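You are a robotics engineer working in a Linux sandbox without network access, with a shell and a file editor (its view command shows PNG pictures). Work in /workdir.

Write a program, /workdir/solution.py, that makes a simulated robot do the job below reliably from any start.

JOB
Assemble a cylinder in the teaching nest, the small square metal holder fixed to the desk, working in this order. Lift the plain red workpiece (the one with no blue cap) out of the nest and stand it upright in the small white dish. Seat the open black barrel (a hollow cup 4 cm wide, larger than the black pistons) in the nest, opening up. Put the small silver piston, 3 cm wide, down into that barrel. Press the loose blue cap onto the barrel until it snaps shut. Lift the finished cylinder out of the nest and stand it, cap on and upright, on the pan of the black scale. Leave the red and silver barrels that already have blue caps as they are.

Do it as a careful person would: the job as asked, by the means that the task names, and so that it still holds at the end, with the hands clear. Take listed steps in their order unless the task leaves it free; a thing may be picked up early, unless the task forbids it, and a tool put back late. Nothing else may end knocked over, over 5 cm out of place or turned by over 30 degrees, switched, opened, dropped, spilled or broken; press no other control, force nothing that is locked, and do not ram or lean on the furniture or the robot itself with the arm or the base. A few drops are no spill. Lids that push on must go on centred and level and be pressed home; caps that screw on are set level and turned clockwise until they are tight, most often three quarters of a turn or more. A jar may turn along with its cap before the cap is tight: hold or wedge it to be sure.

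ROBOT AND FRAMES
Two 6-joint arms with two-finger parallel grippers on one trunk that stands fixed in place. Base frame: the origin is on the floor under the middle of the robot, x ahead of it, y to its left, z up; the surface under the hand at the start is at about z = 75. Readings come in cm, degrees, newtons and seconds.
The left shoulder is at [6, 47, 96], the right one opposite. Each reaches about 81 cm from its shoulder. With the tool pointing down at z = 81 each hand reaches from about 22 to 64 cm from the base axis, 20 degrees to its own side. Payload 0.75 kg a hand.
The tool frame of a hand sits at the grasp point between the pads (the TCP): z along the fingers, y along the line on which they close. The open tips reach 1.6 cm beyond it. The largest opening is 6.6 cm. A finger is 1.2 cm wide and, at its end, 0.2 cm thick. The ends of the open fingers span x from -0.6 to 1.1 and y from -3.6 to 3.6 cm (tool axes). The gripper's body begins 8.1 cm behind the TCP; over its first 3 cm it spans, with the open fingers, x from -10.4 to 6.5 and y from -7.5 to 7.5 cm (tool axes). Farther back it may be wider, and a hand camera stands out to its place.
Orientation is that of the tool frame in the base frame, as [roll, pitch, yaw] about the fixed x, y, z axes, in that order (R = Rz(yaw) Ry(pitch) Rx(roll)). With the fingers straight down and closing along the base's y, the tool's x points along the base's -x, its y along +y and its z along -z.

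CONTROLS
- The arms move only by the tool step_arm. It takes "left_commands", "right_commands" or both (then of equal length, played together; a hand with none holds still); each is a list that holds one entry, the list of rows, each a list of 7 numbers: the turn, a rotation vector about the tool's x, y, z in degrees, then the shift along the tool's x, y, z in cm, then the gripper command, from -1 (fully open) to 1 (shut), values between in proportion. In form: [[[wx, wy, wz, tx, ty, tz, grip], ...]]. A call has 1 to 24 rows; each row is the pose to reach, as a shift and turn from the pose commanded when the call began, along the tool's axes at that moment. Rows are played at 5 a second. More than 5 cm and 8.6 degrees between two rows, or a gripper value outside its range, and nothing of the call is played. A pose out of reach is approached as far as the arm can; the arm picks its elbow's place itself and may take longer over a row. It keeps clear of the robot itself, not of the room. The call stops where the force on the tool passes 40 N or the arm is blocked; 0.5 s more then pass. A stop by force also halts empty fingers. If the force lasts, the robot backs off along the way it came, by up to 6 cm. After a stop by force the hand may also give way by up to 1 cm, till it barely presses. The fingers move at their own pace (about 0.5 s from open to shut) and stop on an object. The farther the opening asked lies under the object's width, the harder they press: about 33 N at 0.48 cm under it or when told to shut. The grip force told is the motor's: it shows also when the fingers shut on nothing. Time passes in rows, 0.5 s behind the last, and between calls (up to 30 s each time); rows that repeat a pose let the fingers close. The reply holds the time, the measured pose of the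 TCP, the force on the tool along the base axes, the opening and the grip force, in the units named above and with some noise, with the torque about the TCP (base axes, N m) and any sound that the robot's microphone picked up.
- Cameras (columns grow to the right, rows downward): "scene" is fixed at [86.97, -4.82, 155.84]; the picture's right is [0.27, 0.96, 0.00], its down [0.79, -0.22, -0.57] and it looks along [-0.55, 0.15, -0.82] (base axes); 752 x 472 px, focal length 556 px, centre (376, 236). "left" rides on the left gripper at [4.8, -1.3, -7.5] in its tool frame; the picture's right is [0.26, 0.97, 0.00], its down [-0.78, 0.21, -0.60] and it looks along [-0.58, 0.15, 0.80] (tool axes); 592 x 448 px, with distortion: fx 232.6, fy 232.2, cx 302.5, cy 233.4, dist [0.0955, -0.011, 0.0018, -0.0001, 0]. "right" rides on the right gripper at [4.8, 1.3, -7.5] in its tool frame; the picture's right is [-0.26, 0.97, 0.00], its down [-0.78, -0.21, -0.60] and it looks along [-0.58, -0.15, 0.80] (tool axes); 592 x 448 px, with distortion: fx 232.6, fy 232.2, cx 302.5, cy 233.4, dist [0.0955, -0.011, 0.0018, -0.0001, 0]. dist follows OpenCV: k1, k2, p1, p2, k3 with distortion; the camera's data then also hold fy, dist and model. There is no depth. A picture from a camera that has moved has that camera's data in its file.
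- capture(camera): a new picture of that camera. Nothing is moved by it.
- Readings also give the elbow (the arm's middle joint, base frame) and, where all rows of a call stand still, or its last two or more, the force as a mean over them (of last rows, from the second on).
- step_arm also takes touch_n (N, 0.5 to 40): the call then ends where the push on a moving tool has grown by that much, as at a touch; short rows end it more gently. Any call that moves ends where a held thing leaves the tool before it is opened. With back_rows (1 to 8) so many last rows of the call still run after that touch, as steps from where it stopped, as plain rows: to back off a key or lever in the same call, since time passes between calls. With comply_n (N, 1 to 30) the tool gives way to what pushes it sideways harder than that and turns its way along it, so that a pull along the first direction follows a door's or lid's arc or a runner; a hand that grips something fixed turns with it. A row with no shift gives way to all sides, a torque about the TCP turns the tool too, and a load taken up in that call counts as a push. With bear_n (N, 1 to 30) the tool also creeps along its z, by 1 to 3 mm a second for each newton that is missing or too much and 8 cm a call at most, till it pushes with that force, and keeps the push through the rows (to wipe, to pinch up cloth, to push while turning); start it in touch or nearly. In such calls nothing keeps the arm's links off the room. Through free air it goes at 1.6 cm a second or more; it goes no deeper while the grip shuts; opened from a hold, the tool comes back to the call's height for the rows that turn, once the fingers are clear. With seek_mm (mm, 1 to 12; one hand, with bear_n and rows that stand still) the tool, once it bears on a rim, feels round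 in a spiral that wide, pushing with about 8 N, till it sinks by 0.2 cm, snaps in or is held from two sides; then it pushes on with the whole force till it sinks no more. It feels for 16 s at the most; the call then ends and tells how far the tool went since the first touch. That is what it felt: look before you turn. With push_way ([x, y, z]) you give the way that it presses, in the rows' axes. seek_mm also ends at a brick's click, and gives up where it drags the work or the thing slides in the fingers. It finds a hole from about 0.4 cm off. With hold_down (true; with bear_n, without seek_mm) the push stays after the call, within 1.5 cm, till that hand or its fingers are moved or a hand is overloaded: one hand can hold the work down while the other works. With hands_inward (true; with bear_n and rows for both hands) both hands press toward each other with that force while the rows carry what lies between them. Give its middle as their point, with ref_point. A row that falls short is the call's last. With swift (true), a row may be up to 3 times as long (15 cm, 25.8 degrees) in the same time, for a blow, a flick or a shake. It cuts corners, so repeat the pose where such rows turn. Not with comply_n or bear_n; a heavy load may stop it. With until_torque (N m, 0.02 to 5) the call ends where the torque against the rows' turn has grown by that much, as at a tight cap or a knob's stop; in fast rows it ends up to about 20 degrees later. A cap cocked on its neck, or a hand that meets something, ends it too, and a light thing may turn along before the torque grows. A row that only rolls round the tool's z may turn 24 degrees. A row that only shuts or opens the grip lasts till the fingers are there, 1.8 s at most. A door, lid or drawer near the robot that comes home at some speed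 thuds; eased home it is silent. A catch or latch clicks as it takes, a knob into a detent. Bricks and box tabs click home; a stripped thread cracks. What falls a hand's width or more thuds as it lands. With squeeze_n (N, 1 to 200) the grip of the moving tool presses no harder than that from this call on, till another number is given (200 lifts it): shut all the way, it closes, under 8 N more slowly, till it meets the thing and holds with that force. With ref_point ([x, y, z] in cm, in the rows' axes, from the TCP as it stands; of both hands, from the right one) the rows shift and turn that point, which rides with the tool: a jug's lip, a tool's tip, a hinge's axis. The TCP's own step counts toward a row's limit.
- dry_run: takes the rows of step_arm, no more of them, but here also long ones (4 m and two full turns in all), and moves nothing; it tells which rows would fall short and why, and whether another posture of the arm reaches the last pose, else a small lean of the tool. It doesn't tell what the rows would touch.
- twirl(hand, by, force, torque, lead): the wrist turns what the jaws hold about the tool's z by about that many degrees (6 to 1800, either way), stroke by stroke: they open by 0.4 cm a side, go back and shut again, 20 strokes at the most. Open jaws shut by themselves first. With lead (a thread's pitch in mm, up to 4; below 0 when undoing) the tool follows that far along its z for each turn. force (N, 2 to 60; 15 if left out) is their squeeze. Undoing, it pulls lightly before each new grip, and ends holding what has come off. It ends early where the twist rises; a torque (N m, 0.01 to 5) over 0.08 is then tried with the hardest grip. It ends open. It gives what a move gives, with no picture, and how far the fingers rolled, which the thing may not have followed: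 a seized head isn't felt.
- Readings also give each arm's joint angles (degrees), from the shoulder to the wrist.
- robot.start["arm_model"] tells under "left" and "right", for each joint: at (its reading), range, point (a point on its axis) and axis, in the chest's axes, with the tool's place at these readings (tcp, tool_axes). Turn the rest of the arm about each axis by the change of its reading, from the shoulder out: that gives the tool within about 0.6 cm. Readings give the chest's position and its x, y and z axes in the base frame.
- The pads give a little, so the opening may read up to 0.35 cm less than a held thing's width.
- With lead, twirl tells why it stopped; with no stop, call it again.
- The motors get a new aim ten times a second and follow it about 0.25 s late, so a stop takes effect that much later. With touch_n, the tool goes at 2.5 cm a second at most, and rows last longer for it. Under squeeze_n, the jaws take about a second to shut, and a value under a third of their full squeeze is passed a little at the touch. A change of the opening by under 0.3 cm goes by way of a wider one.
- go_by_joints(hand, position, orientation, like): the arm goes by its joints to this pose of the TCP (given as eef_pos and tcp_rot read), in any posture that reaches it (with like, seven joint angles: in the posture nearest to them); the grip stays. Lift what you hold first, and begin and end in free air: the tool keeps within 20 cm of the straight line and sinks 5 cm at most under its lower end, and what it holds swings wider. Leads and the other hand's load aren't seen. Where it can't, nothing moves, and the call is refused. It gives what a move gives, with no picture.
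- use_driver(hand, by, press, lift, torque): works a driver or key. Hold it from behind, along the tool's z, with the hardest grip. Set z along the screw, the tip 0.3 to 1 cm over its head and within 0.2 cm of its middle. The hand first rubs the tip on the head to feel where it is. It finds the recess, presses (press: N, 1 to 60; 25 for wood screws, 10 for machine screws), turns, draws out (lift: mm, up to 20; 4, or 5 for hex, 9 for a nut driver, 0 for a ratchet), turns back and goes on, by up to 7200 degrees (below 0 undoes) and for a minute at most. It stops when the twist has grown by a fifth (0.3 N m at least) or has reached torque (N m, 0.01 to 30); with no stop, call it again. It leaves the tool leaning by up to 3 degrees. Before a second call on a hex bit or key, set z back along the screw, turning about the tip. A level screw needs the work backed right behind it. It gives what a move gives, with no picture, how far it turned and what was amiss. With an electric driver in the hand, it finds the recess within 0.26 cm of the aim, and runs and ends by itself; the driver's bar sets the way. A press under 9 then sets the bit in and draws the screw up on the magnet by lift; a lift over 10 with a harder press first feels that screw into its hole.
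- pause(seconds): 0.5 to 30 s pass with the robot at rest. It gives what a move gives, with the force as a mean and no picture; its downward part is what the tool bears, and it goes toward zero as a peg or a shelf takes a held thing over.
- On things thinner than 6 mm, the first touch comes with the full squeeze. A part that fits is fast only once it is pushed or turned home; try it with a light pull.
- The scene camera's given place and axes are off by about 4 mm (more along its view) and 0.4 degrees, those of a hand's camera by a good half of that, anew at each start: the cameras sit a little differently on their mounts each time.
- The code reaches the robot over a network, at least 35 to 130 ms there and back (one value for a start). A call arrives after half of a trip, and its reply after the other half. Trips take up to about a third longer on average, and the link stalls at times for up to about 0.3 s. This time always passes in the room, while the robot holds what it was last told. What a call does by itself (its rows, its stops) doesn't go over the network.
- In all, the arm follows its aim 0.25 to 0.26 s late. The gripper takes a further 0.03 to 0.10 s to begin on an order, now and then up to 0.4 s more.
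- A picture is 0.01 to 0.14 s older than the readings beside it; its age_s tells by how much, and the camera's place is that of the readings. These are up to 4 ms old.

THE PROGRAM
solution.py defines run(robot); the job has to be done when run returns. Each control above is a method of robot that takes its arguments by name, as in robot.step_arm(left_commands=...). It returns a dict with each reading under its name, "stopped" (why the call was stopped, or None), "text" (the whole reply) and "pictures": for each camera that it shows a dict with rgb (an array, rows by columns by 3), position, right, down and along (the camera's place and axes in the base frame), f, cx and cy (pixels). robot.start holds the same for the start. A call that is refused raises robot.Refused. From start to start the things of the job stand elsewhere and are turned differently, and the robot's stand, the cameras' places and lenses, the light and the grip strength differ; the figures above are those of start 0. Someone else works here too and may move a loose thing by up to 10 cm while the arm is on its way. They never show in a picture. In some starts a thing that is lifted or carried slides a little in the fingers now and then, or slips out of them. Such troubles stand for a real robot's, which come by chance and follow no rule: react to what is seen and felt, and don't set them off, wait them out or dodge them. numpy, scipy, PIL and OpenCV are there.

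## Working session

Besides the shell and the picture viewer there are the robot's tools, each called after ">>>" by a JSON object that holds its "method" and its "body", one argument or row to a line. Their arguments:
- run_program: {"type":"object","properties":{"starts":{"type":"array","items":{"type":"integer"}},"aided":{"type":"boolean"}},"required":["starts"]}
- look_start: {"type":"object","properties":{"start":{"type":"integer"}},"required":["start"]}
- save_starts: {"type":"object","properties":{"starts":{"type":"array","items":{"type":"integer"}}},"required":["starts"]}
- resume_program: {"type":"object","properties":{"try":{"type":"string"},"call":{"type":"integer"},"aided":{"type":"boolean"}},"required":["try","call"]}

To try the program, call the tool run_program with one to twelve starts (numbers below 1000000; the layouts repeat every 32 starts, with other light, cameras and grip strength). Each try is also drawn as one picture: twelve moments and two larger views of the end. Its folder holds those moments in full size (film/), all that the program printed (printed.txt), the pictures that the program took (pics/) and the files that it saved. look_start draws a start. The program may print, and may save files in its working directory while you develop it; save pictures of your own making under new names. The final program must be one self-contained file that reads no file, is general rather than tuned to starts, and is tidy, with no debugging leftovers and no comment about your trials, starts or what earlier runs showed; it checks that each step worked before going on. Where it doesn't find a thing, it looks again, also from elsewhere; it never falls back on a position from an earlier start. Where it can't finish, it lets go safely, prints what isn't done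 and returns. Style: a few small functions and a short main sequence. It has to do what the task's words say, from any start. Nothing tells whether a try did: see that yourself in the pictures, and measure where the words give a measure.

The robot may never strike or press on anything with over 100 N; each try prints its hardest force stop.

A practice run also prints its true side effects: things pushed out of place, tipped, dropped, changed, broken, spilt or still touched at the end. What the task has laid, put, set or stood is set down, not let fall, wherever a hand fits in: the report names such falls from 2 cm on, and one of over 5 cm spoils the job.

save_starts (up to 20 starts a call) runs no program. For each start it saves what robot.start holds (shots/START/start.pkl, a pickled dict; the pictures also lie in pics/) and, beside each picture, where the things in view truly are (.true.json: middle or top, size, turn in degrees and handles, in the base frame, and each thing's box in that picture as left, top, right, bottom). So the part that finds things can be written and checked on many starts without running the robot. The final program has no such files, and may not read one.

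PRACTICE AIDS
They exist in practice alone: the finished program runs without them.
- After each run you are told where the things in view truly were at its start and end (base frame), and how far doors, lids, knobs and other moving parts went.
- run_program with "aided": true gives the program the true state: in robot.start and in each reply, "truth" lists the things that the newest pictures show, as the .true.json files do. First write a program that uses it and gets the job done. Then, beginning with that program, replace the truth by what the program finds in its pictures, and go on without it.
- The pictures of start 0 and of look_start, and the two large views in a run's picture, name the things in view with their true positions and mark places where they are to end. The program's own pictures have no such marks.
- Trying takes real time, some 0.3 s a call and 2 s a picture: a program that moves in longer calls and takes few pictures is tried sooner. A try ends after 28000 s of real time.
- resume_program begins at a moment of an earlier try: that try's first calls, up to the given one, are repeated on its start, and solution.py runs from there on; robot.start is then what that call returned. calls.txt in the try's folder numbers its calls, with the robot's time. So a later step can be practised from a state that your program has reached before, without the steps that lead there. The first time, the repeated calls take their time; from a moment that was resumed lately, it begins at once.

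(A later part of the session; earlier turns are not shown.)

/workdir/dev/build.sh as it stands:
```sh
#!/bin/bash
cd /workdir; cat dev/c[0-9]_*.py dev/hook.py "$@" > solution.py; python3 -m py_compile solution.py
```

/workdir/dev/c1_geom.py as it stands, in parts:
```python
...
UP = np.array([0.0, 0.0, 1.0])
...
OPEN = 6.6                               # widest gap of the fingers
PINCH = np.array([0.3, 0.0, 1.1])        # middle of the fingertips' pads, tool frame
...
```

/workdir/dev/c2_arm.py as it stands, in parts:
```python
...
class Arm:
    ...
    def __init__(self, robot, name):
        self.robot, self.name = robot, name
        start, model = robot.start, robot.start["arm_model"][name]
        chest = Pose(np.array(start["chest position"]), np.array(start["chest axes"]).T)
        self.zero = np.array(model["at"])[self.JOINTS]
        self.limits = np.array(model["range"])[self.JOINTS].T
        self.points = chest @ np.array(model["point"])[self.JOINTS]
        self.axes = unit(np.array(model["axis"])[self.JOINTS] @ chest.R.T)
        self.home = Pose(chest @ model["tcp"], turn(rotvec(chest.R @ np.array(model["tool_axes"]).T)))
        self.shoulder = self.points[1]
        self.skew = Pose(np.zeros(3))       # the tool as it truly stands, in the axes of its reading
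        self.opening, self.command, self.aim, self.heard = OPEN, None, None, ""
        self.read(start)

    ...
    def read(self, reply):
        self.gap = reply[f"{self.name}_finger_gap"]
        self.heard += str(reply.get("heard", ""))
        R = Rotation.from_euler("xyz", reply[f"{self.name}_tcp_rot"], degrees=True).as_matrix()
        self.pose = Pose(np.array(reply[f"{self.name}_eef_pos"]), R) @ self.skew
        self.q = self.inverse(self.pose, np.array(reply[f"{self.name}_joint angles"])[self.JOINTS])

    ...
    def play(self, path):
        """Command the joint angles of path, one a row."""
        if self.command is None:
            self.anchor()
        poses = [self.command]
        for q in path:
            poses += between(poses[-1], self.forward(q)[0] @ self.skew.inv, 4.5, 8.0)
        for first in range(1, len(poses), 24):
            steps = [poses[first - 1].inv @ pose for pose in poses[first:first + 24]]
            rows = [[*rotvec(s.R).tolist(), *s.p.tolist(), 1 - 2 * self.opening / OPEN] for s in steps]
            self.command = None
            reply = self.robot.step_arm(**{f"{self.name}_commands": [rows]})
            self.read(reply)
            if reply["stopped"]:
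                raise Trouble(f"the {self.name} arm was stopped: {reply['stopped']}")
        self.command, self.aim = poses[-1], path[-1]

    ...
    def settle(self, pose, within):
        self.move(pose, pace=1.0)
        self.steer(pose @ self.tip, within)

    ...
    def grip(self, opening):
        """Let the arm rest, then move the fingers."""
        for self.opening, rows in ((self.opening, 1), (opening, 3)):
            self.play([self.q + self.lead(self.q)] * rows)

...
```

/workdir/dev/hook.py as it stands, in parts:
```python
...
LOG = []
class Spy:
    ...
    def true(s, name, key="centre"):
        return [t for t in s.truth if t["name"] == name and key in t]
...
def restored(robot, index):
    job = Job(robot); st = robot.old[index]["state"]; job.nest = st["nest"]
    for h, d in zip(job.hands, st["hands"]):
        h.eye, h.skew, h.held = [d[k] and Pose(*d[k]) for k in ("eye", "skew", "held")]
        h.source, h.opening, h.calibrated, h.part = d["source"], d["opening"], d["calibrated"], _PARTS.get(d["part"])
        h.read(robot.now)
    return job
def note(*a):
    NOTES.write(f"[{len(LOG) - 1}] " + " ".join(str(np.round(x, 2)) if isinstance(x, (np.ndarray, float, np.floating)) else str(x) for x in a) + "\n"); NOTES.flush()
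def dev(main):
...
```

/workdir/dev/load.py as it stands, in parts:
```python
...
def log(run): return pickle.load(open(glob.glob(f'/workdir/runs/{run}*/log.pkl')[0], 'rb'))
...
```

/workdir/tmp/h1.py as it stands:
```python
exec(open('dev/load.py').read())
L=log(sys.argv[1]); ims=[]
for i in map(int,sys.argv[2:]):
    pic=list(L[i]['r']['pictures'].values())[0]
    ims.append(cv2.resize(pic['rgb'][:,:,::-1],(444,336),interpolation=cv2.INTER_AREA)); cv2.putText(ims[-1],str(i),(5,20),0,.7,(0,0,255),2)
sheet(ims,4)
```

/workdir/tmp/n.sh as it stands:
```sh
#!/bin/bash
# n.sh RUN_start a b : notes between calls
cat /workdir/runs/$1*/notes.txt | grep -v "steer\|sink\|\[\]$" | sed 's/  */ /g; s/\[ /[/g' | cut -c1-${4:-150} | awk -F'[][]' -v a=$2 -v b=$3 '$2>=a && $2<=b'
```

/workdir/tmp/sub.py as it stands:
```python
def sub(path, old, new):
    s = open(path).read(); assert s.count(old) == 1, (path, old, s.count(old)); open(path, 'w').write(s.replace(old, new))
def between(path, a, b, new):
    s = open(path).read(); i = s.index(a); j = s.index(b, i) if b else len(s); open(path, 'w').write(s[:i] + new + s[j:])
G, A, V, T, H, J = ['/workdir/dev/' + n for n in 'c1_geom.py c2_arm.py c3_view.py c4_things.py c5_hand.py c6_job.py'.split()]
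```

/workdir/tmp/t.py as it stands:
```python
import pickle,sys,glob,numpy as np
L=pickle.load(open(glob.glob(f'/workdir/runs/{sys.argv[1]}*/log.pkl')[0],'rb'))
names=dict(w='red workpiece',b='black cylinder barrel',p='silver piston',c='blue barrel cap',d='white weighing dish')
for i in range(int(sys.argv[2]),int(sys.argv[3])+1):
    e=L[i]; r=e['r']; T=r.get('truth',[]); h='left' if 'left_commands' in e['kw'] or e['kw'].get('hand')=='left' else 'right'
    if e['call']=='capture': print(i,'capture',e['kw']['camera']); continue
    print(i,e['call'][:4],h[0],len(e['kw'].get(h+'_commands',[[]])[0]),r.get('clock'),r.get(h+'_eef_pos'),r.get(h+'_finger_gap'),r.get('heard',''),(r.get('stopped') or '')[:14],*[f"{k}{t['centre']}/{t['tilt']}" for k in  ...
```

```bash
cd /workdir && sed -n '170,176p' runs/023_start4/calls.txt | cut -c1-200; head -3 runs/023_start4/calls.txt | cut -c1-200; cat dev/e8.py
```

```text
170 281.3 s capture
171 283.2 s step_arm
172 283.2 s capture
173 284.1 s step_arm
174 285.8 s step_arm
175 287.9 s step_arm
176 288.0 s capture
1 0.8 s go_by_joints
2 4.8 s step_arm
3 5.6 s go_by_joints
def tr2(robot, tag, R, h, rim):
    c = [t for t in robot.true("blue barrel cap") if t["centre"][2] > 79]; b = robot.true("black cylinder barrel")
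    f = np.cross(R[:,1], UP); e = h.pose @ h.tip - rim
    if c and b:
        d = np.subtract(c[0]["centre"], b[0]["centre"]) - f * (0.55 * np.sin(np.radians(c[0]["tilt"])) + 1.25 * np.sin(np.radians(b[0]["tilt"])))
        note("T", tag, np.array([d @ f, d @ R[:,1], d[2] - 1.5]), "tilts", c[0]["tilt"], b[0]["tilt"], "read", np.array([e @ f, e @ R[:,1], e[2]]), (h.aim - h.q)[1], JOBS[-1].hands[1].heard)
TRIALS = [(0,0.2),(-0.25,0.15),(0.15,-0.4),(-0.25,-0.3),(0,0.3),(0,-0.4)]
def main(robot):
    job, h, rim, R = setup(robot); f = np.cross(R[:,1], UP)
    n = int(open("/workdir/tmp/count").read()); open("/workdir/tmp/count", "w").write(str(n + 1))
    ahead, aside = TRIALS[n]
    note("=== trial", ahead, aside, CAP.tilt)
    rim = h.sight(BARREL, Pose(rim - BARREL.seat), R)
    def wrap(name):
        g = getattr(h, name)
        def w(*a):
            r = g(*a); tr2(robot, name, R, h, rim); return r
        setattr(h, name, w)
    for name in ("nudge", "grip", "press", "sink", "release"): wrap(name)
    h.press_on(rim + ahead * f + aside * R[:,1], R)
run = dev(main)
```

View /workdir/tmp/z.png

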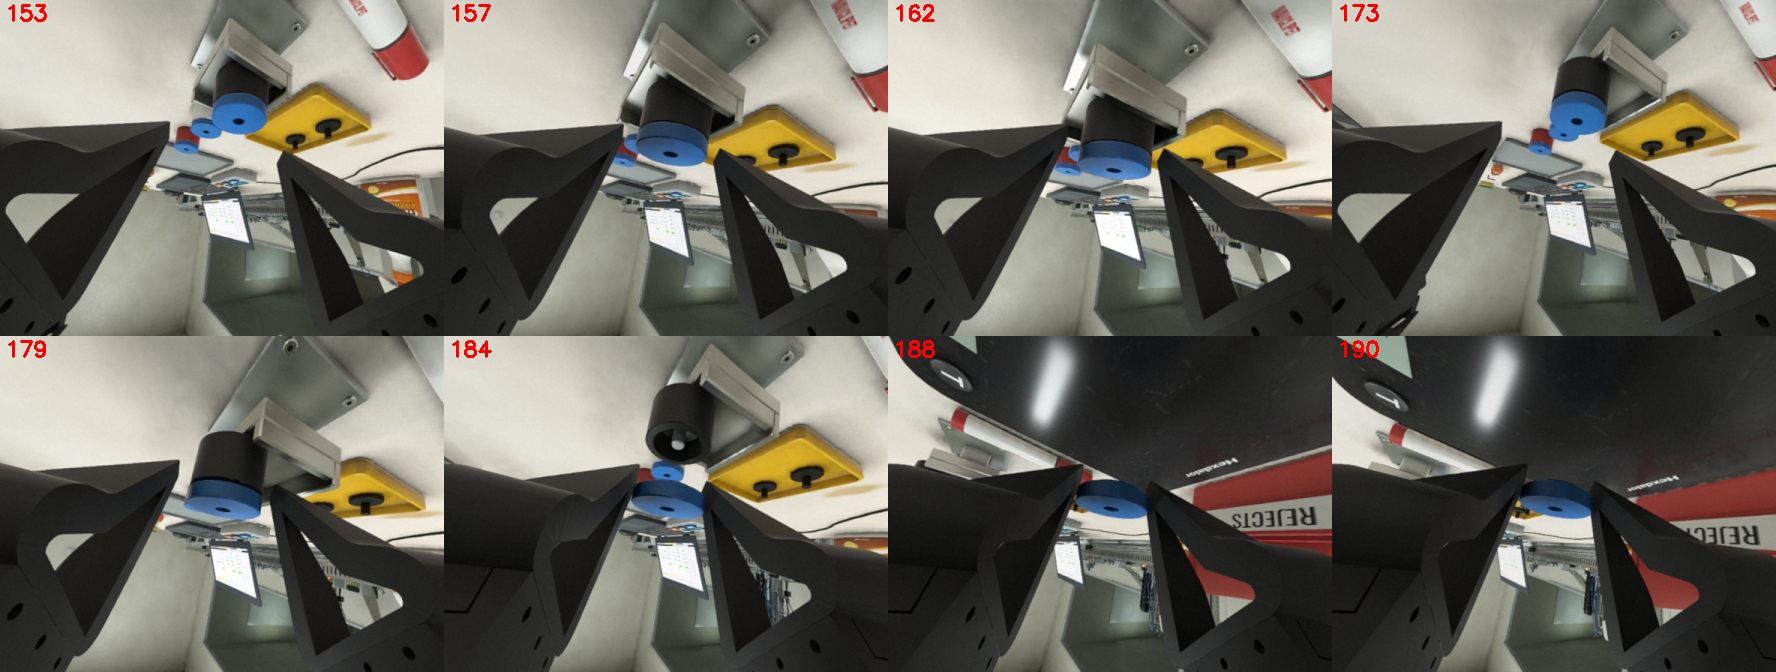

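```bash
cd /workdir
python3 - <<'E'
exec(open('/workdir/tmp/sub.py').read())
sub(A, 'reply = self.robot.step_arm(**{f"{self.name}_commands": [rows]})', 'reply = self.robot.step_arm(squeeze_n=self.squeeze, **{f"{self.name}_commands": [rows]})')
sub(A, '''        self.opening, self.command, self.aim, self.heard = OPEN, None, None, ""
''', '''        self.opening, self.squeeze = OPEN, 200
        self.command, self.aim, self.heard = None, None, ""
''')
E
cat > dev/e9.py <<'E'
RESUME = ("023_start4", 173)
def tr(robot, tag, h):
    c = [t for t in robot.true("blue barrel cap") if t["centre"][2] > 79]; b = robot.true("black cylinder barrel")
    note("T", tag, h.gap, LOG[-1]["r"]["left_gripper_force"], repr(h.heard), c and (c[0]["centre"], c[0]["tilt"]), b and (b[0]["centre"], b[0]["tilt"]), h.pose @ PINCH, LOG[-1]["r"]["clock"])
    h.heard = ""
def main(robot):
    job = restored(robot, 172); h = job.hands[0]; h.part = None
    base = h.pose
    for squeeze in (4, 8, 12, 16, 20, 200):
        for dz in (0, -0.35, 0.4):
            h.settle(base + dz * UP, 0.12)
            h.squeeze = squeeze
            h.grip(0); tr(robot, f"shut {squeeze} {dz}", h)
            h.grip(0); tr(robot, f"   more", h)
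            h.grip(5.2); tr(robot, "   open", h)
run = dev(main)
E
dev/build.sh dev/e9.py
```

```text
(no output)
```

>>> {"method": "resume_program", "body": {
  "try": "023_start4",
  "call": 173,
  "aided": true
}}

```text
start 4: the program ran to its end; ended at 445 s after 142 calls; force stops 0; side effects: none; picture: runs/024_start4/film.png
truly, at the start (base frame, cm): red workpiece middle [48.5, 3.5, 80.0], turned -90.0 degrees; white weighing dish top [39.0, 24.8, 75.2], turned 142.0 degrees; black cylinder barrel middle [57.9, -11.5, 76.2], turned -6.0 degrees; teaching nest on the desk top [48.5, 3.5, 78.8], turned -90.0 degrees; silver piston middle [59.7, 1.5, 76.4], turned -90.0 degrees; black cylinder barrel top [57.9, -11.5, 75.3], turned -6.0 degrees; parts scale pan top [58.8, 23.0, 76.8], turned -90.0 degrees; white weighing dish middle [39.0, 24.8, 75.6], turned 142.0 degrees; parts scale tare button middle [48.4, 17.5, 76.9], slid to -0.0 (shut 0.0, open 0.2); blue barrel cap middle [50.0, -6.0, 77.8], turned -90.0 degrees; blue barrel cap middle [50.0, -14.0, 77.8], turned -90.0 degrees; marker pen middle [54.0, 10.0, 75.9], turned -2.0 degrees; silver cylinder barrel middle [50.0, -6.0, 76.2], turned -90.0 degrees; red cylinder barrel middle [50.0, -14.0, 76.2], turned -90.0 degrees; parts scale middle [57.0, 23.0, 75.9], turned -90.0 degrees
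truly, at the end (base frame, cm): red workpiece middle [39.6, 24.8, 76.6], turned -125.0 degrees; white weighing dish top [39.1, 24.7, 75.2], turned 142.0 degrees; black cylinder barrel middle [48.5, 3.7, 80.0], turned 43.0 degrees; teaching nest on the desk top [48.5, 3.5, 78.8], turned -90.0 degrees; black cylinder barrel top [48.5, 3.7, 79.1], turned 43.0 degrees; parts scale pan top [58.8, 23.0, 76.8], turned -90.0 degrees; blue barrel cap middle [48.5, 3.7, 81.6], turned -78.0 degrees; marker pen middle [54.0, 10.0, 75.9], turned -2.0 degrees; blue barrel cap middle [50.0, -6.0, 77.8], turned -90.0 degrees; silver cylinder barrel middle [50.0, -6.0, 76.2], turned -90.0 degrees; parts scale tare button middle [48.4, 17.5, 76.9], slid to -0.0 (shut 0.0, open 0.2); yellow piston tray middle [62.0, -1.0, 75.8], turned -90.0 degrees; black piston middle [64.3, 1.5, 76.4], turned -90.0 degrees; blue barrel cap middle [50.0, -14.0, 77.8], turned -90.0 degrees; black piston middle [64.3, -3.5, 76.4], turned -90.0 degrees; red cylinder barrel middle [50.0, -14.0, 76.2], turned -90.0 degrees
truly, parts that move: parts scale tare button slides from 0 (shut) to 2 (open) mm: -0 at the start, -0 to -0 on the way, -0 at the end; feed key slides from 0 (shut) to 2 (open) mm: -0 at the start, -0 to -0 on the way, -0 at the end; swing key slides from 0 (shut) to 2 (open) mm: -0 at the start, -0 to -0 on the way, -0 at the end
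```

```bash
cd /workdir; grep "T " runs/024_start4/notes.txt | cut -c1-170
```

```text
[4] T shut 4 0 3.96 4.0 '' ([48.4, 3.9, 81.6], 0) ([48.4, 3.9, 80.1], 0) [48.5   3.88 81.5 ] 290.7
[6] T    more 3.96 4.3 '' ([48.4, 3.9, 81.6], 0) ([48.4, 3.9, 80.1], 0) [48.5   3.87 81.51] 292.6
[8] T    open 5.14 0.1 '' ([48.4, 3.9, 81.6], 0) ([48.4, 3.9, 80.0], 0) [48.51  3.88 81.52] 294.7
[11] T shut 4 -0.35 3.92 8.7 '' ([48.4, 3.9, 81.6], 0) ([48.4, 3.9, 80.1], 0) [48.55  3.85 81.16] 298.2
[13] T    more 3.92 4.1 '' ([48.4, 3.9, 81.6], 0) ([48.4, 3.9, 80.1], 0) [48.56  3.86 81.17] 300.6
[15] T    open 5.25 0.0 '' ([48.4, 3.9, 81.6], 0) ([48.4, 3.9, 80.0], 0) [48.52  3.82 81.18] 302.5
[18] T shut 4 0.4 3.96 10.1 '' ([48.3, 3.9, 81.6], 0) ([48.3, 3.9, 80.0], 0) [48.51  3.82 81.88] 306.0
[20] T    more 3.96 3.6 '' ([48.4, 3.9, 81.6], 0) ([48.4, 3.9, 80.1], 0) [48.51  3.82 81.9 ] 308.4
[22] T    open 5.14 0.0 '' ([48.4, 3.9, 81.6], 0) ([48.4, 3.9, 80.0], 0) [48.53  3.83 81.91] 310.4
[25] T shut 8 0 3.92 7.4 '' ([48.4, 3.9, 81.6], 0) ([48.4, 3.9, 80.1], 0) [48.53  3.89 81.44] 313.8
[27] T    more 3.92 6.7 '' ([48.4, 3.9, 81.6], 0) ([48.4, 3.9, 80.1], 0) [48.53  3.88 81.45] 315.8
[29] T    open 5.22 0.1 '' ([48.4, 3.9, 81.6], 0) ([48.4, 3.9, 80.0], 0) [48.54  3.88 81.46] 317.9
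[32] T shut 8 -0.35 3.92 4.6 '' ([48.3, 3.8, 81.6], 0) ([48.3, 3.8, 80.1], 0) [48.45  3.76 81.15] 321.4
[34] T    more 3.92 8.7 '' ([48.3, 3.8, 81.6], 0) ([48.3, 3.8, 80.1], 0) [48.46  3.77 81.16] 323.3
[36] T    open 5.22 0.2 '' ([48.3, 3.8, 81.6], 0) ([48.3, 3.8, 80.0], 0) [48.47  3.77 81.18] 325.2
[42] T shut 8 0.4 3.92 7.5 '' ([48.4, 3.9, 81.6], 0) ([48.4, 3.9, 80.1], 0) [48.56  3.81 81.93] 333.4
[44] T    more 3.92 7.3 '' ([48.4, 3.9, 81.6], 0) ([48.4, 3.9, 80.1], 0) [48.56  3.8  81.95] 335.3
[46] T    open 5.22 0.1 '' ([48.4, 3.9, 81.6], 0) ([48.4, 3.9, 80.0], 0) [48.58  3.8  81.96] 337.2
[49] T shut 12 0 3.92 6.0 '' ([48.4, 3.8, 81.6], 0) ([48.4, 3.8, 80.1], 0) [48.53  3.8  81.45] 340.7
[51] T    more 3.92 9.7 '' ([48.4, 3.8, 81.6], 0) ([48.4, 3.8, 80.1], 0) [48.52  3.79 81.46] 342.6
[53] T    open 5.22 0.0 '' ([48.4, 3.9, 81.6], 0) ([48.4, 3.9, 80.0], 0) [48.53  3.8  81.48] 344.9
[56] T shut 12 -0.35 3.92 4.9 '' ([48.4, 3.8, 81.6], 0) ([48.4, 3.8, 80.0], 0) [48.5   3.8  81.14] 348.4
[58] T    more 3.89 9.5 '' ([48.4, 3.8, 81.6], 0) ([48.4, 3.8, 80.1], 0) [48.52  3.85 81.16] 350.3
[60] T    open 5.18 0.1 '' ([48.4, 3.8, 81.6], 0) ([48.4, 3.8, 80.0], 0) [48.56  3.83 81.2 ] 352.2
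[63] T shut 12 0.4 3.92 8.2 '' ([48.4, 3.8, 81.6], 0) ([48.4, 3.8, 80.1], 0) [48.44  3.92 81.8 ] 355.8
[65] T    more 3.92 9.3 '' ([48.5, 3.9, 81.6], 0) ([48.5, 3.9, 80.1], 0) [48.45  3.94 81.82] 357.7
[67] T    open 5.22 0.0 '' ([48.5, 3.9, 81.6], 0) ([48.5, 3.9, 80.0], 0) [48.46  3.93 81.84] 359.8
[70] T shut 16 0 3.89 15.3 '' ([48.5, 3.9, 81.6], 0) ([48.5, 3.9, 80.1], 0) [48.55  3.88 81.47] 363.3
[72] T    more 3.89 15.4 '' ([48.5, 3.9, 81.6], 0) ([48.5, 3.9, 80.1], 0) [48.55  3.87 81.48] 365.2
[74] T    open 5.18 0.2 '' ([48.5, 3.9, 81.6], 0) ([48.5, 3.9, 80.0], 0) [48.56  3.87 81.5 ] 367.1
[77] T shut 16 -0.35 3.89 15.6 '' ([48.4, 3.8, 81.6], 0) ([48.4, 3.8, 80.1], 0) [48.47  3.89 81.12] 370.6
[79] T    more 3.89 15.6 '' ([48.4, 3.8, 81.6], 0) ([48.4, 3.8, 80.1], 0) [48.47  3.89 81.13] 372.5
[81] T    open 5.18 0.1 '' ([48.4, 3.8, 81.6], 0) ([48.4, 3.8, 80.0], 0) [48.45  3.88 81.14] 374.6
[88] T shut 16 0.4 3.89 16.3 '' ([48.4, 3.8, 81.6], 0) ([48.4, 3.8, 80.1], 0) [48.46  3.81 81.94] 384.3
[90] T    more 3.89 15.9 '' ([48.4, 3.8, 81.6], 0) ([48.4, 3.8, 80.1], 0) [48.46  3.79 81.96] 386.3
[92] T    open 5.18 0.0 '' ([48.4, 3.8, 81.6], 0) ([48.4, 3.8, 80.0], 0) [48.48  3.77 81.97] 388.2
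[98] T shut 20 0 3.89 20.1 '' ([48.5, 3.8, 81.6], 0) ([48.5, 3.8, 80.1], 0) [48.47  3.87 81.55] 396.4
[100] T    more 3.89 19.9 '' ([48.5, 3.8, 81.6], 0) ([48.5, 3.8, 80.1], 0) [48.47  3.87 81.56] 398.3
[102] T    open 5.18 0.1 '' ([48.5, 3.8, 81.6], 0) ([48.5, 3.8, 80.0], 0) [48.48  3.86 81.58] 400.4
[105] T shut 20 -0.35 3.85 19.4 '' ([48.5, 3.8, 81.6], 0) ([48.5, 3.8, 80.1], 0) [48.49  3.92 81.13] 403.9
[107] T    more 3.85 19.2 '' ([48.5, 3.8, 81.6], 0) ([48.5, 3.8, 80.1], 0) [48.49  3.92 81.14] 405.9
[109] T    open 5.25 0.1 '' ([48.5, 3.8, 81.6], 0) ([48.5, 3.8, 80.0], 0) [48.49  3.91 81.16] 407.8
[114] T shut 20 0.4 3.85 19.5 '' ([48.5, 3.8, 81.6], 0) ([48.5, 3.8, 80.1], 0) [48.41  3.94 81.99] 414.4
[116] T    more 3.85 18.9 '' ([48.5, 3.7, 81.6], 0) ([48.5, 3.7, 80.1], 0) [48.41  3.93 82.02] 416.3
[118] T    open 5.25 0.1 '' ([48.5, 3.7, 81.6], 0) ([48.5, 3.7, 80.0], 0) [48.43  3.92 82.03] 418.2
[122] T shut 200 0 3.81 32.7 '' ([48.5, 3.8, 81.6], 0) ([48.5, 3.8, 80.1], 0) [48.45  3.94 81.4 ] 423.7
[124] T    more 3.81 32.4 '' ([48.5, 3.8, 81.6], 0) ([48.5, 3.8, 80.1], 0) [48.45  3.92 81.42] 425.6
[126] T    open 5.22 0.1 '' ([48.5, 3.8, 81.6], 0) ([48.5, 3.8, 80.0], 0) [48.45  3.92 81.44] 427.8
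[129] T shut 200 -0.35 3.77 32.7 '' ([48.5, 3.7, 81.6], 0) ([48.5, 3.7, 80.1], 0) [48.45  3.85 81.14] 431.4
[131] T    more 3.77 33.5 '' ([48.5, 3.7, 81.6], 0) ([48.5, 3.7, 80.1], 0) [48.45  3.86 81.16] 433.4
[133] T    open 5.18 0.1 '' ([48.5, 3.7, 81.6], 0) ([48.5, 3.7, 80.0], 0) [48.44  3.88 81.14] 435.3
[137] T shut 200 0.4 3.81 32.5 '' ([48.5, 3.8, 81.6], 0) ([48.5, 3.8, 80.1], 0) [48.49  3.88 81.92] 440.9
[139] T    more 3.81 33.3 '' ([48.5, 3.7, 81.6], 0) ([48.5, 3.7, 80.1], 0) [48.49  3.87 81.94] 442.8
[141] T    open 5.22 0.2 '' ([48.5, 3.7, 81.6], 0) ([48.5, 3.7, 80.0], 0) [48.51  3.87 81.95] 444.9
```

```bash
cd /workdir && cat > tmp/k2.py <<'E'
import pickle,glob,sys,numpy as np
names=['red workpiece','black cylinder barrel','silver piston','blue barrel cap']
for pat in sys.argv[1:]:
  for d in sorted(glob.glob(f'/workdir/runs/{pat}_*')):
    try: L=pickle.load(open(d+'/log.pkl','rb'))
    except Exception: continue
    for i,e in enumerate(L):
        s=e['r'].get('stopped')
        if s:
            h='left' if 'left_commands' in e['kw'] else 'right'
            st=L[i-1].get('state',{}).get('hands',[{},{}])[h=='right']
            print(d[-11:],i,h,st.get('part'),len(e['kw'].get(h+'_commands',[[]])[0]),s[:58],L[i-1]['r'][h+'_eef_pos'],'->',e['r'][h+'_eef_pos'],e['r'].get('heard'), e['r']['clock'])
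            nm={'WORKPIECE':[0],'BARREL':[1],'PISTON':[2],'CAP':[3],'CYLINDER':[1,3]}.get(st.get('part'),[])
            for j in range(i,min(len(L),i+8)):
                ts=[(t['centre'],t['tilt']) for t in L[j]['r'].get('truth',[]) if t['name'] in [names[k] for k in nm] and 'centre' in t and t['centre'][2]!=77.8 and t['centre'][2]!=76.2 or t['name']in [names[k] for k in nm if k<3] and 'centre' in t]
                if L[j]['call']=='capture' and ts: print('      ',j,ts); break
E
python3 tmp/k2.py 007 022 023
```

```text
/022_start2 22 right WORKPIECE 8 stopped in row 8 (right hand): the held thing left the too [47.7, -6.68, 82.35] -> [47.88, -6.65, 85.47] None 34.5
       27 [([48.1, -6.6, 80.0], 0)]
/022_start2 82 right BARREL 8 stopped in row 8 (right hand): the held thing left the too [56.91, -23.93, 78.24] -> [56.91, -24.01, 81.09] None 138.0
       88 [([56.6, -23.8, 76.2], 0)]Traceback (most recent call last):
  File "/workdir/tmp/k2.py", line 12, in <module>
    print(d[-11:],i,h,st.get('part'),len(e['kw'].get(h+'_commands',[[]])[0]),s[:58],L[i-1]['r'][h+'_eef_pos'],'->',e['r'][h+'_eef_pos'],e['r'].get('heard'), e['r']['clock'])
                                                                                    ~~~~~~~~~~~^^^^^^^^^^^^^^
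KeyError: 'right_eef_pos'
```

```bash
cd /workdir && sed -i "s/L\[i-1\]\['r'\]\[h+'_eef_pos'\]/next(x['r'][h+'_eef_pos'] for x in L[i-1::-1] if h+'_eef_pos' in x['r'])/" tmp/k2.py && python3 tmp/k2.py 007 022 023 | cut -c1-220; grep -h "held" runs/02[23]_start[128]/notes.txt | wc -l
```

```text
/022_start2 22 right WORKPIECE 8 stopped in row 8 (right hand): the held thing left the too [47.7, -6.68, 82.35] -> [47.88, -6.65, 85.47] None 34.5
       27 [([48.1, -6.6, 80.0], 0)]
/022_start2 82 right BARREL 8 stopped in row 8 (right hand): the held thing left the too [56.91, -23.93, 78.24] -> [56.91, -24.01, 81.09] None 138.0
       88 [([56.6, -23.8, 76.2], 0)]
/022_start2 240 right CAP 23 stopped in row 20 (right hand): the held thing left the to [64.92, -24.4, 80.68] -> [46.22, -7.82, 88.74] None 408.7
       245 [([42.8, -11.1, 75.5], 180)]
/023_start1 188 left CYLINDER 19 stopped in row 16 (left hand): the held thing left the too [48.3, -5.86, 84.36] -> [56.81, 10.92, 87.73] None 337.8
       191 [([57.1, 7.4, 78.0], 0), ([57.1, 7.4, 79.6], 0)]
/023_start2 20 right WORKPIECE 19 stopped in row 13 (right hand): the held thing left the to [47.72, -6.76, 85.07] -> [33.91, 8.54, 86.63] None 37.8
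       23 [([42.0, 1.7, 76.2], 0)]
/023_start2 48 left WORKPIECE 8 stopped in row 8 (left hand): the held thing left the tool [41.94, 0.8, 78.4] -> [41.76, 0.72, 80.81] None 89.8
       54 [([41.8, 1.4, 76.2], 0)]
/023_start8 165 left CYLINDER 8 stopped in row 8 (left hand): the held thing left the tool [49.01, -4.99, 82.1] -> [49.07, -5.13, 85.42] None 275.4
       169 [([46.3, -6.7, 80.0], 0), ([46.3, -6.7, 81.7], 0)]
124
```

```bash
cd /workdir && tmp/n.sh 023_start6 50 100 140 | grep -v held; tmp/n.sh 023_start6 194 266 140 | grep -v held; python3 tmp/t.py 023_start6 62 80 b | cut -c1-150
```

```text
[55] right measure nest [53.64 -6.58 74.55] [0.64 0.18] 0.6
[57] right follow nest [53.73 -6.51 74.51] [-0.13 -0.02] 0.61 skew [-0.98 -1.88 0.33]
[59] right follow nest [53.72 -6.5 74.6 ] [-0.32 0.03] 0.55 skew [-0.98 -1.88 0.33]
[64] set down [0.52 0.44 1.44]
[71] set down [0.23 0.05 0.06]
[74] TROUBLE the black barrel does not go down
[76] right measure black barrel [53.4 -6.5 78.4] [0. 0.] 0
[78] right measure black barrel [53.4 -6.5 78.4] [0. 0.] 0
[78] TROUBLE the black barrel is not at [53.4 -6.5 78.4]
[80] sight black barrel [(0.67, 0.67, [64.5, -23.8, 75.2]), (0.22, 0.22, [64.6, -20.5, 75.2])]
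[80] plan black barrel right [(0.9, 28, [22.0, 52.0, 65.0, -2.0, 37.0, 1.0]), (0.9, 28, [41.0, 46.0, 70.0, -2.0, 38.0, 1.0])]
[83] right measure black barrel [64.27 -22.79 74.56] [0.33 0.2 ] 0.84
[85] right follow black barrel [64.33 -22.8 74.61] [-0.14 -0.03] 0.83 skew [-1.04 -2.27 0.36]
[87] right follow black barrel [64.29 -22.81 74.64] [-0.06 -0.13] 0.79 skew [-1.05 -2.12 0.37]
[89] right follow black barrel [64.27 -22.8 74.67] [-0.19 0.07] 0.81 skew [-0.97 -2.02 0.33]
[89] grasp [0.04 0.03 -0.09] [1.24 -0.02 2.77]
[95] right measure nest [53.66 -6.55 74.56] [0.61 0.08] 0.58
[97] right follow nest [53.73 -6.5 74.53] [-0.04 -0.12] 0.58 skew [-1.09 -1.88 0.39]
[99] right follow nest [53.76 -6.47 74.61] [-0.35 -0.04] 0.57 skew [-1.09 -1.88 0.39]
[194] sight finished cylinder [(0.6, 0.6, [53.9, -6.8, 78.8])]
[194] plan finished cylinder left [(7.9, 46, [48.0, 60.0, 51.0, -0.0, 24.0, -0.0]), (2.7, 46, [23.0, 53.0, 68.0, 55.0, 33.0, -79.0])]
[197] left calibrate [-0.04 0.22 0.08] 0.93
[197] left measure finished cylinder [53.51 -6.62 79.45] [-0.41 2.31] 0.75
[199] left follow finished cylinder [53.45 -6.29 79.36] [0.02 0.11] 0.72 skew [-0.85 2.01 0.88]
[201] left follow finished cylinder [53.48 -6.26 79.36] [-0.15 0.04] 0.78 skew [-0.9 2.08 0.94]
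[203] left follow finished cylinder [53.49 -6.26 79.34] [-0.08 0.42] 0.73 skew [-0.85 2.21 0.88]
[207] grasp [0.05 -0.02 0.08] [1.82 -0.14 2.52]
[213] left measure scale [64.24 12.58 74.29] [0.65 -0.54] 0.99
[215] left follow scale [64.02 12.26 74.48] [0.06 -0.08] 0.82 skew [-1. 2.57 1.04]
[217] left follow scale [64.26 12.5 74.53] [0.36 -1.03] 0.92 skew [-1. 2.57 1.04]
[223] set down [0.41 -0.03 0.67]
[228] left measure finished cylinder [65.08 12.82 76.94] [-1.68 -1.73] 0.62
[228] inspect finished cylinder [0.61 0.15 0.62]
[229] base scale 0.81 [2.73 0.44 0.25]
[229] TROUBLE the finished cylinder does not stand on the scale
[232] sight scale [(0.44, 0.44, [62.3, 13.0, 75.2]), (0.18, 0.18, [38.9, 34.2, 75.2])]
[233] sight finished cylinder [(0.76, 0.76, [64.9, 9.9, 75.2])]
[233] plan finished cylinder left [(6.1, 40, [29.0, 61.0, 54.0, 26.0, 27.0, -38.0]), (2.8, 40, [24.0, 54.0, 65.0, 44.0, 34.0, -69.0])]
[236] left measure finished cylinder [66.87 9.97 76.15] [-0.31 2.54] 0.29
[238] left measure finished cylinder [64.82 11.78 77.12] [-0.31 1.57] 0.49
[238] TROUBLE the finished cylinder is not at [64.9 9.9 75.2]
[240] left measure finished cylinder [64.92 12.59 76.98] [-0.39 -0.03] 0.63
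[240] inspect finished cylinder [0.6 0.12 0.65]
[241] base scale 0.78 [0.12 2.38 1.73]
[241] TROUBLE the finished cylinder does not stand on the scale
[244] sight scale [(0.44, 0.44, [62.3, 13.0, 75.2]), (0.18, 0.18, [38.9, 34.2, 75.2])]
[254] sight finished cylinder [(0.46, 0.46, [68.2, 14.3, 75.2])]
[254] plan finished cylinder left [(11.6, 46, [32.0, 61.0, 57.0, -44.0, 22.0, 55.0]), (2.7, 46, [40.0, 53.0, 68.0, -61.0, 33.0, 83.0])]
[258] left measure finished cylinder [68.16 14.28 75.2 ] [0. 0.] 0
[260] left measure finished cylinder [63.93 10.91 77.55] [1.7 3.2] 0.92
[260] TROUBLE the finished cylinder is not at [68.2 14.3 75.2]
[263] left measure finished cylinder [64.87 12.57 76.97] [0.1 0.13] 0.63
[263] inspect finished cylinder [0.61 0.13 0.64]
[264] base scale 0.8 [0.13 2.26 1.7 ]
[264] TROUBLE the finished cylinder does not stand on the scale
62 step r 5 110.5 [53.57, -6.31, 82.84] 3.84   b[53.7, -6.1, 81.4]/1
63 step r 6 112.3 [53.65, -6.28, 82.83] 3.84   b[53.7, -6.1, 81.4]/1
64 step r 6 114.2 [53.76, -6.2, 82.83] 3.84   b[53.8, -6.0, 81.4]/1
65 step r 17 118.2 [63.82, -23.14, 80.56] 3.84   b[63.9, -23.1, 79.1]/1
66 step r 6 120.1 [64.08, -22.72, 78.93] 3.84   b[64.2, -22.7, 77.5]/0
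67 step r 5 121.7 [64.11, -22.83, 79.01] 3.84   b[64.2, -22.8, 77.6]/1
68 step r 6 123.5 [64.04, -22.87, 78.49] 3.84   b[64.1, -22.9, 77.0]/1
69 step r 6 125.4 [63.93, -22.93, 77.95] 3.82   b[64.0, -22.9, 76.5]/1
70 step r 6 127.3 [63.92, -22.93, 77.73] 3.82   b[64.0, -23.0, 76.3]/1
71 step r 6 129.1 [64.0, -22.9, 77.7] 3.82   b[64.1, -22.9, 76.3]/1
72 step r 1 129.9 [64.05, -22.87, 77.72] 3.82   b[64.2, -22.9, 76.3]/1
73 step r 3 131.2 [64.05, -22.88, 77.72] 5.23   b[64.2, -22.9, 76.2]/0
74 step r 10 133.8 [64.12, -22.91, 80.74] 5.23   b[64.2, -22.9, 76.2]/0
75 step r 16 139.1 [51.72, -7.98, 86.48] 6.6   b[64.2, -22.9, 76.2]/0
76 capture right
77 step r 7 141.5 [51.58, -7.9, 90.55] 6.6   b[64.2, -22.9, 76.2]/0
78 capture right
79 step r 24 147.3 [35.41, -33.74, 97.7] 6.6   b[64.2, -22.9, 76.2]/0
80 capture scene
```

```bash
cd /workdir && python3 tmp/t.py 023_start6 56 63 b | cut -c1-150;  grep "^\[\(59\|6[0-4]\)\]" runs/023_start6/notes.txt | cut -c1-140; python3 tmp/t.py 023_start6 100 108 b | cut -c1-150; grep "^\[\(10[0-8]\)\]" runs/023_start6/notes.txt | cut -c1-140; python3 tmp/t.py 023_start6 216 227 b | cut -c1-150; python3 tmp/h1.py 023_start6 55 59 213 217 228 229 241 232; python3 - <<'E'
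import pickle
L=pickle.load(open('/workdir/runs/023_start6/log.pkl','rb'))
for t in L[0]['r']['truth']: print(t['name'], t.get('centre',t.get('top')), t.get('size'))
E
```

```text
56 step r 7 102.8 [53.33, -6.66, 84.94] 3.84   b[53.4, -6.5, 83.5]/0
57 capture right
58 step r 6 105.2 [53.3, -6.66, 83.39] 3.84   b[53.4, -6.5, 81.9]/0
59 capture right
60 step r 5 107.2 [53.59, -6.43, 82.7] 3.84   b[53.6, -6.3, 81.3]/1
61 step r 5 108.8 [53.38, -6.41, 82.68] 3.84   b[53.4, -6.2, 81.2]/0
62 step r 5 110.5 [53.57, -6.31, 82.84] 3.84   b[53.7, -6.1, 81.4]/1
63 step r 6 112.3 [53.65, -6.28, 82.83] 3.84   b[53.7, -6.1, 81.4]/1
[59] right held [ 1.26 -0.    2.72] [-0.47  0.   -0.88] 0.73 3.84
[59] right follow nest [53.72 -6.5  74.6 ] [-0.32  0.03] 0.55 skew [-0.98 -1.88  0.33]
[60]   steer [-0.04  0.06  0.19] lead [ 0.21 -0.34 -1.12 -0.12  0.17  0.42]
[61]   steer [0.2  0.04 0.21] lead [-0.03 -2.79 -0.47 -0.07 -0.13  0.28]
[62]   steer [-0.03 -0.07  0.05] lead [-0.07 -2.87 -0.42 -0.03 -0.13 -0.28]
[62]   sink 3.45 lead [-0.07 -2.87 -0.42 -0.03 -0.13 -0.28]
[63]   sink 3.44 lead [ 0.01  0.03 -0.48  0.09  0.25  0.03]
[64]   sink 3.44 lead [ 0.07  0.45 -0.24 -0.26  0.13  0.34]
[64] set down [0.52 0.44 1.44]
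100 step r 5 179.1 [53.59, -6.37, 82.87] 3.82   b[53.6, -6.2, 81.4]/0
101 step r 6 181.0 [53.52, -6.4, 82.27] 3.82   b[53.5, -6.3, 80.8]/0
102 step r 6 182.8 [53.48, -6.52, 81.6] 3.82   b[53.5, -6.4, 80.1]/1
103 step r 6 184.7 [53.54, -6.46, 81.57] 3.82   b[53.6, -6.3, 80.1]/0
104 step r 6 186.5 [53.59, -6.42, 81.55] 3.82   b[53.6, -6.3, 80.0]/0
105 step r 1 187.4 [53.6, -6.38, 81.55] 3.82   b[53.6, -6.2, 80.1]/0
106 step r 3 189.5 [53.63, -6.34, 81.58] 5.23   b[53.6, -6.2, 80.0]/0
107 step r 10 192.2 [53.7, -6.24, 84.84] 5.23   b[53.6, -6.2, 80.0]/0
108 step r 10 194.8 [51.85, -7.97, 86.49] 6.6   b[53.6, -6.2, 80.0]/0
[100]   steer [0.05 0.06 0.09] lead [-0.1  -0.33 -0.82  0.15 -0.52 -0.17]
[100]   sink 3.41 lead [-0.1  -0.33 -0.82  0.15 -0.52 -0.17]
[101]   sink 2.8 lead [ 0.01 -0.37 -0.37 -0.15  0.01  0.12]
[102]   sink 2.13 lead [-0.01 -0.42 -0.51  0.31  0.15 -0.25]
[103]   sink 2.1 lead [ 0.01  0.09 -0.46 -0.06  0.26  0.13]
[104]   sink 2.08 lead [-0.01  0.59 -0.41  0.08  0.1  -0.17]
[104] set down [0.23 0.13 0.08]
216 step l 5 376.0 [63.82, 12.75, 81.2] 3.94   b[64.0, 11.9, 79.1]/2
217 capture left
218 step l 5 377.9 [64.37, 12.74, 80.66] 3.94   b[64.5, 11.9, 78.5]/2
219 step l 5 379.5 [64.36, 12.74, 80.71] 3.94   b[64.5, 11.9, 78.6]/3
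220 step l 5 381.2 [64.46, 12.79, 80.77] 3.94   b[64.6, 11.9, 78.6]/3
221 step l 6 383.0 [64.4, 12.88, 80.24] 3.94   b[64.6, 12.0, 78.2]/2
222 step l 6 384.9 [64.39, 12.86, 80.1] 3.91   b[64.6, 12.0, 78.1]/1
223 step l 6 386.7 [64.45, 12.82, 80.04] 3.89   b[64.6, 12.0, 78.0]/0
224 step l 1 387.7 [64.46, 12.87, 80.13] 3.89   b[64.7, 12.1, 78.1]/0
225 step l 3 388.9 [64.5, 12.92, 80.14] 5.21   b[64.7, 12.1, 78.0]/0
226 step l 10 391.6 [64.61, 12.96, 83.26] 5.21   b[64.7, 12.1, 78.0]/0
227 step l 11 394.4 [63.04, 14.68, 84.04] 6.6   b[64.7, 12.1, 78.0]/0
red workpiece [53.1, -6.2, 80.0] [4.0, 4.0, 2.5]
white weighing dish [45.3, -6.7, 75.2] [5.8, 5.8]
black cylinder barrel [63.8, -23.0, 76.2] [4.0, 4.0, 2.5]
teaching nest on the desk [53.5, -6.5, 78.8] [4.6, 4.6]
silver piston [64.7, -8.5, 76.4] [3.0, 3.0, 2.0]
black cylinder barrel [63.8, -23.0, 75.3] [3.0, 3.0]
parts scale pan [63.8, 13.0, 76.8] [14.6, 14.0]
white weighing dish [45.3, -6.7, 75.6] [7.0, 7.0, 1.2]
parts scale tare button [53.4, 7.5, 76.9] None
blue barrel cap [55.0, -16.0, 77.8] [3.9, 3.9, 1.1]
blue barrel cap [55.0, -24.0, 77.8] [3.9, 3.9, 1.1]
silver cylinder barrel [55.0, -16.0, 76.2] [4.0, 4.0, 2.5]
red cylinder barrel [55.0, -24.0, 76.2] [4.0, 4.0, 2.5]
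marker pen [59.0, 0.0, 75.9] [13.5, 2.0, 1.8]
parts scale [62.0, 13.0, 75.9] [17.0, 22.0, 1.8]
```

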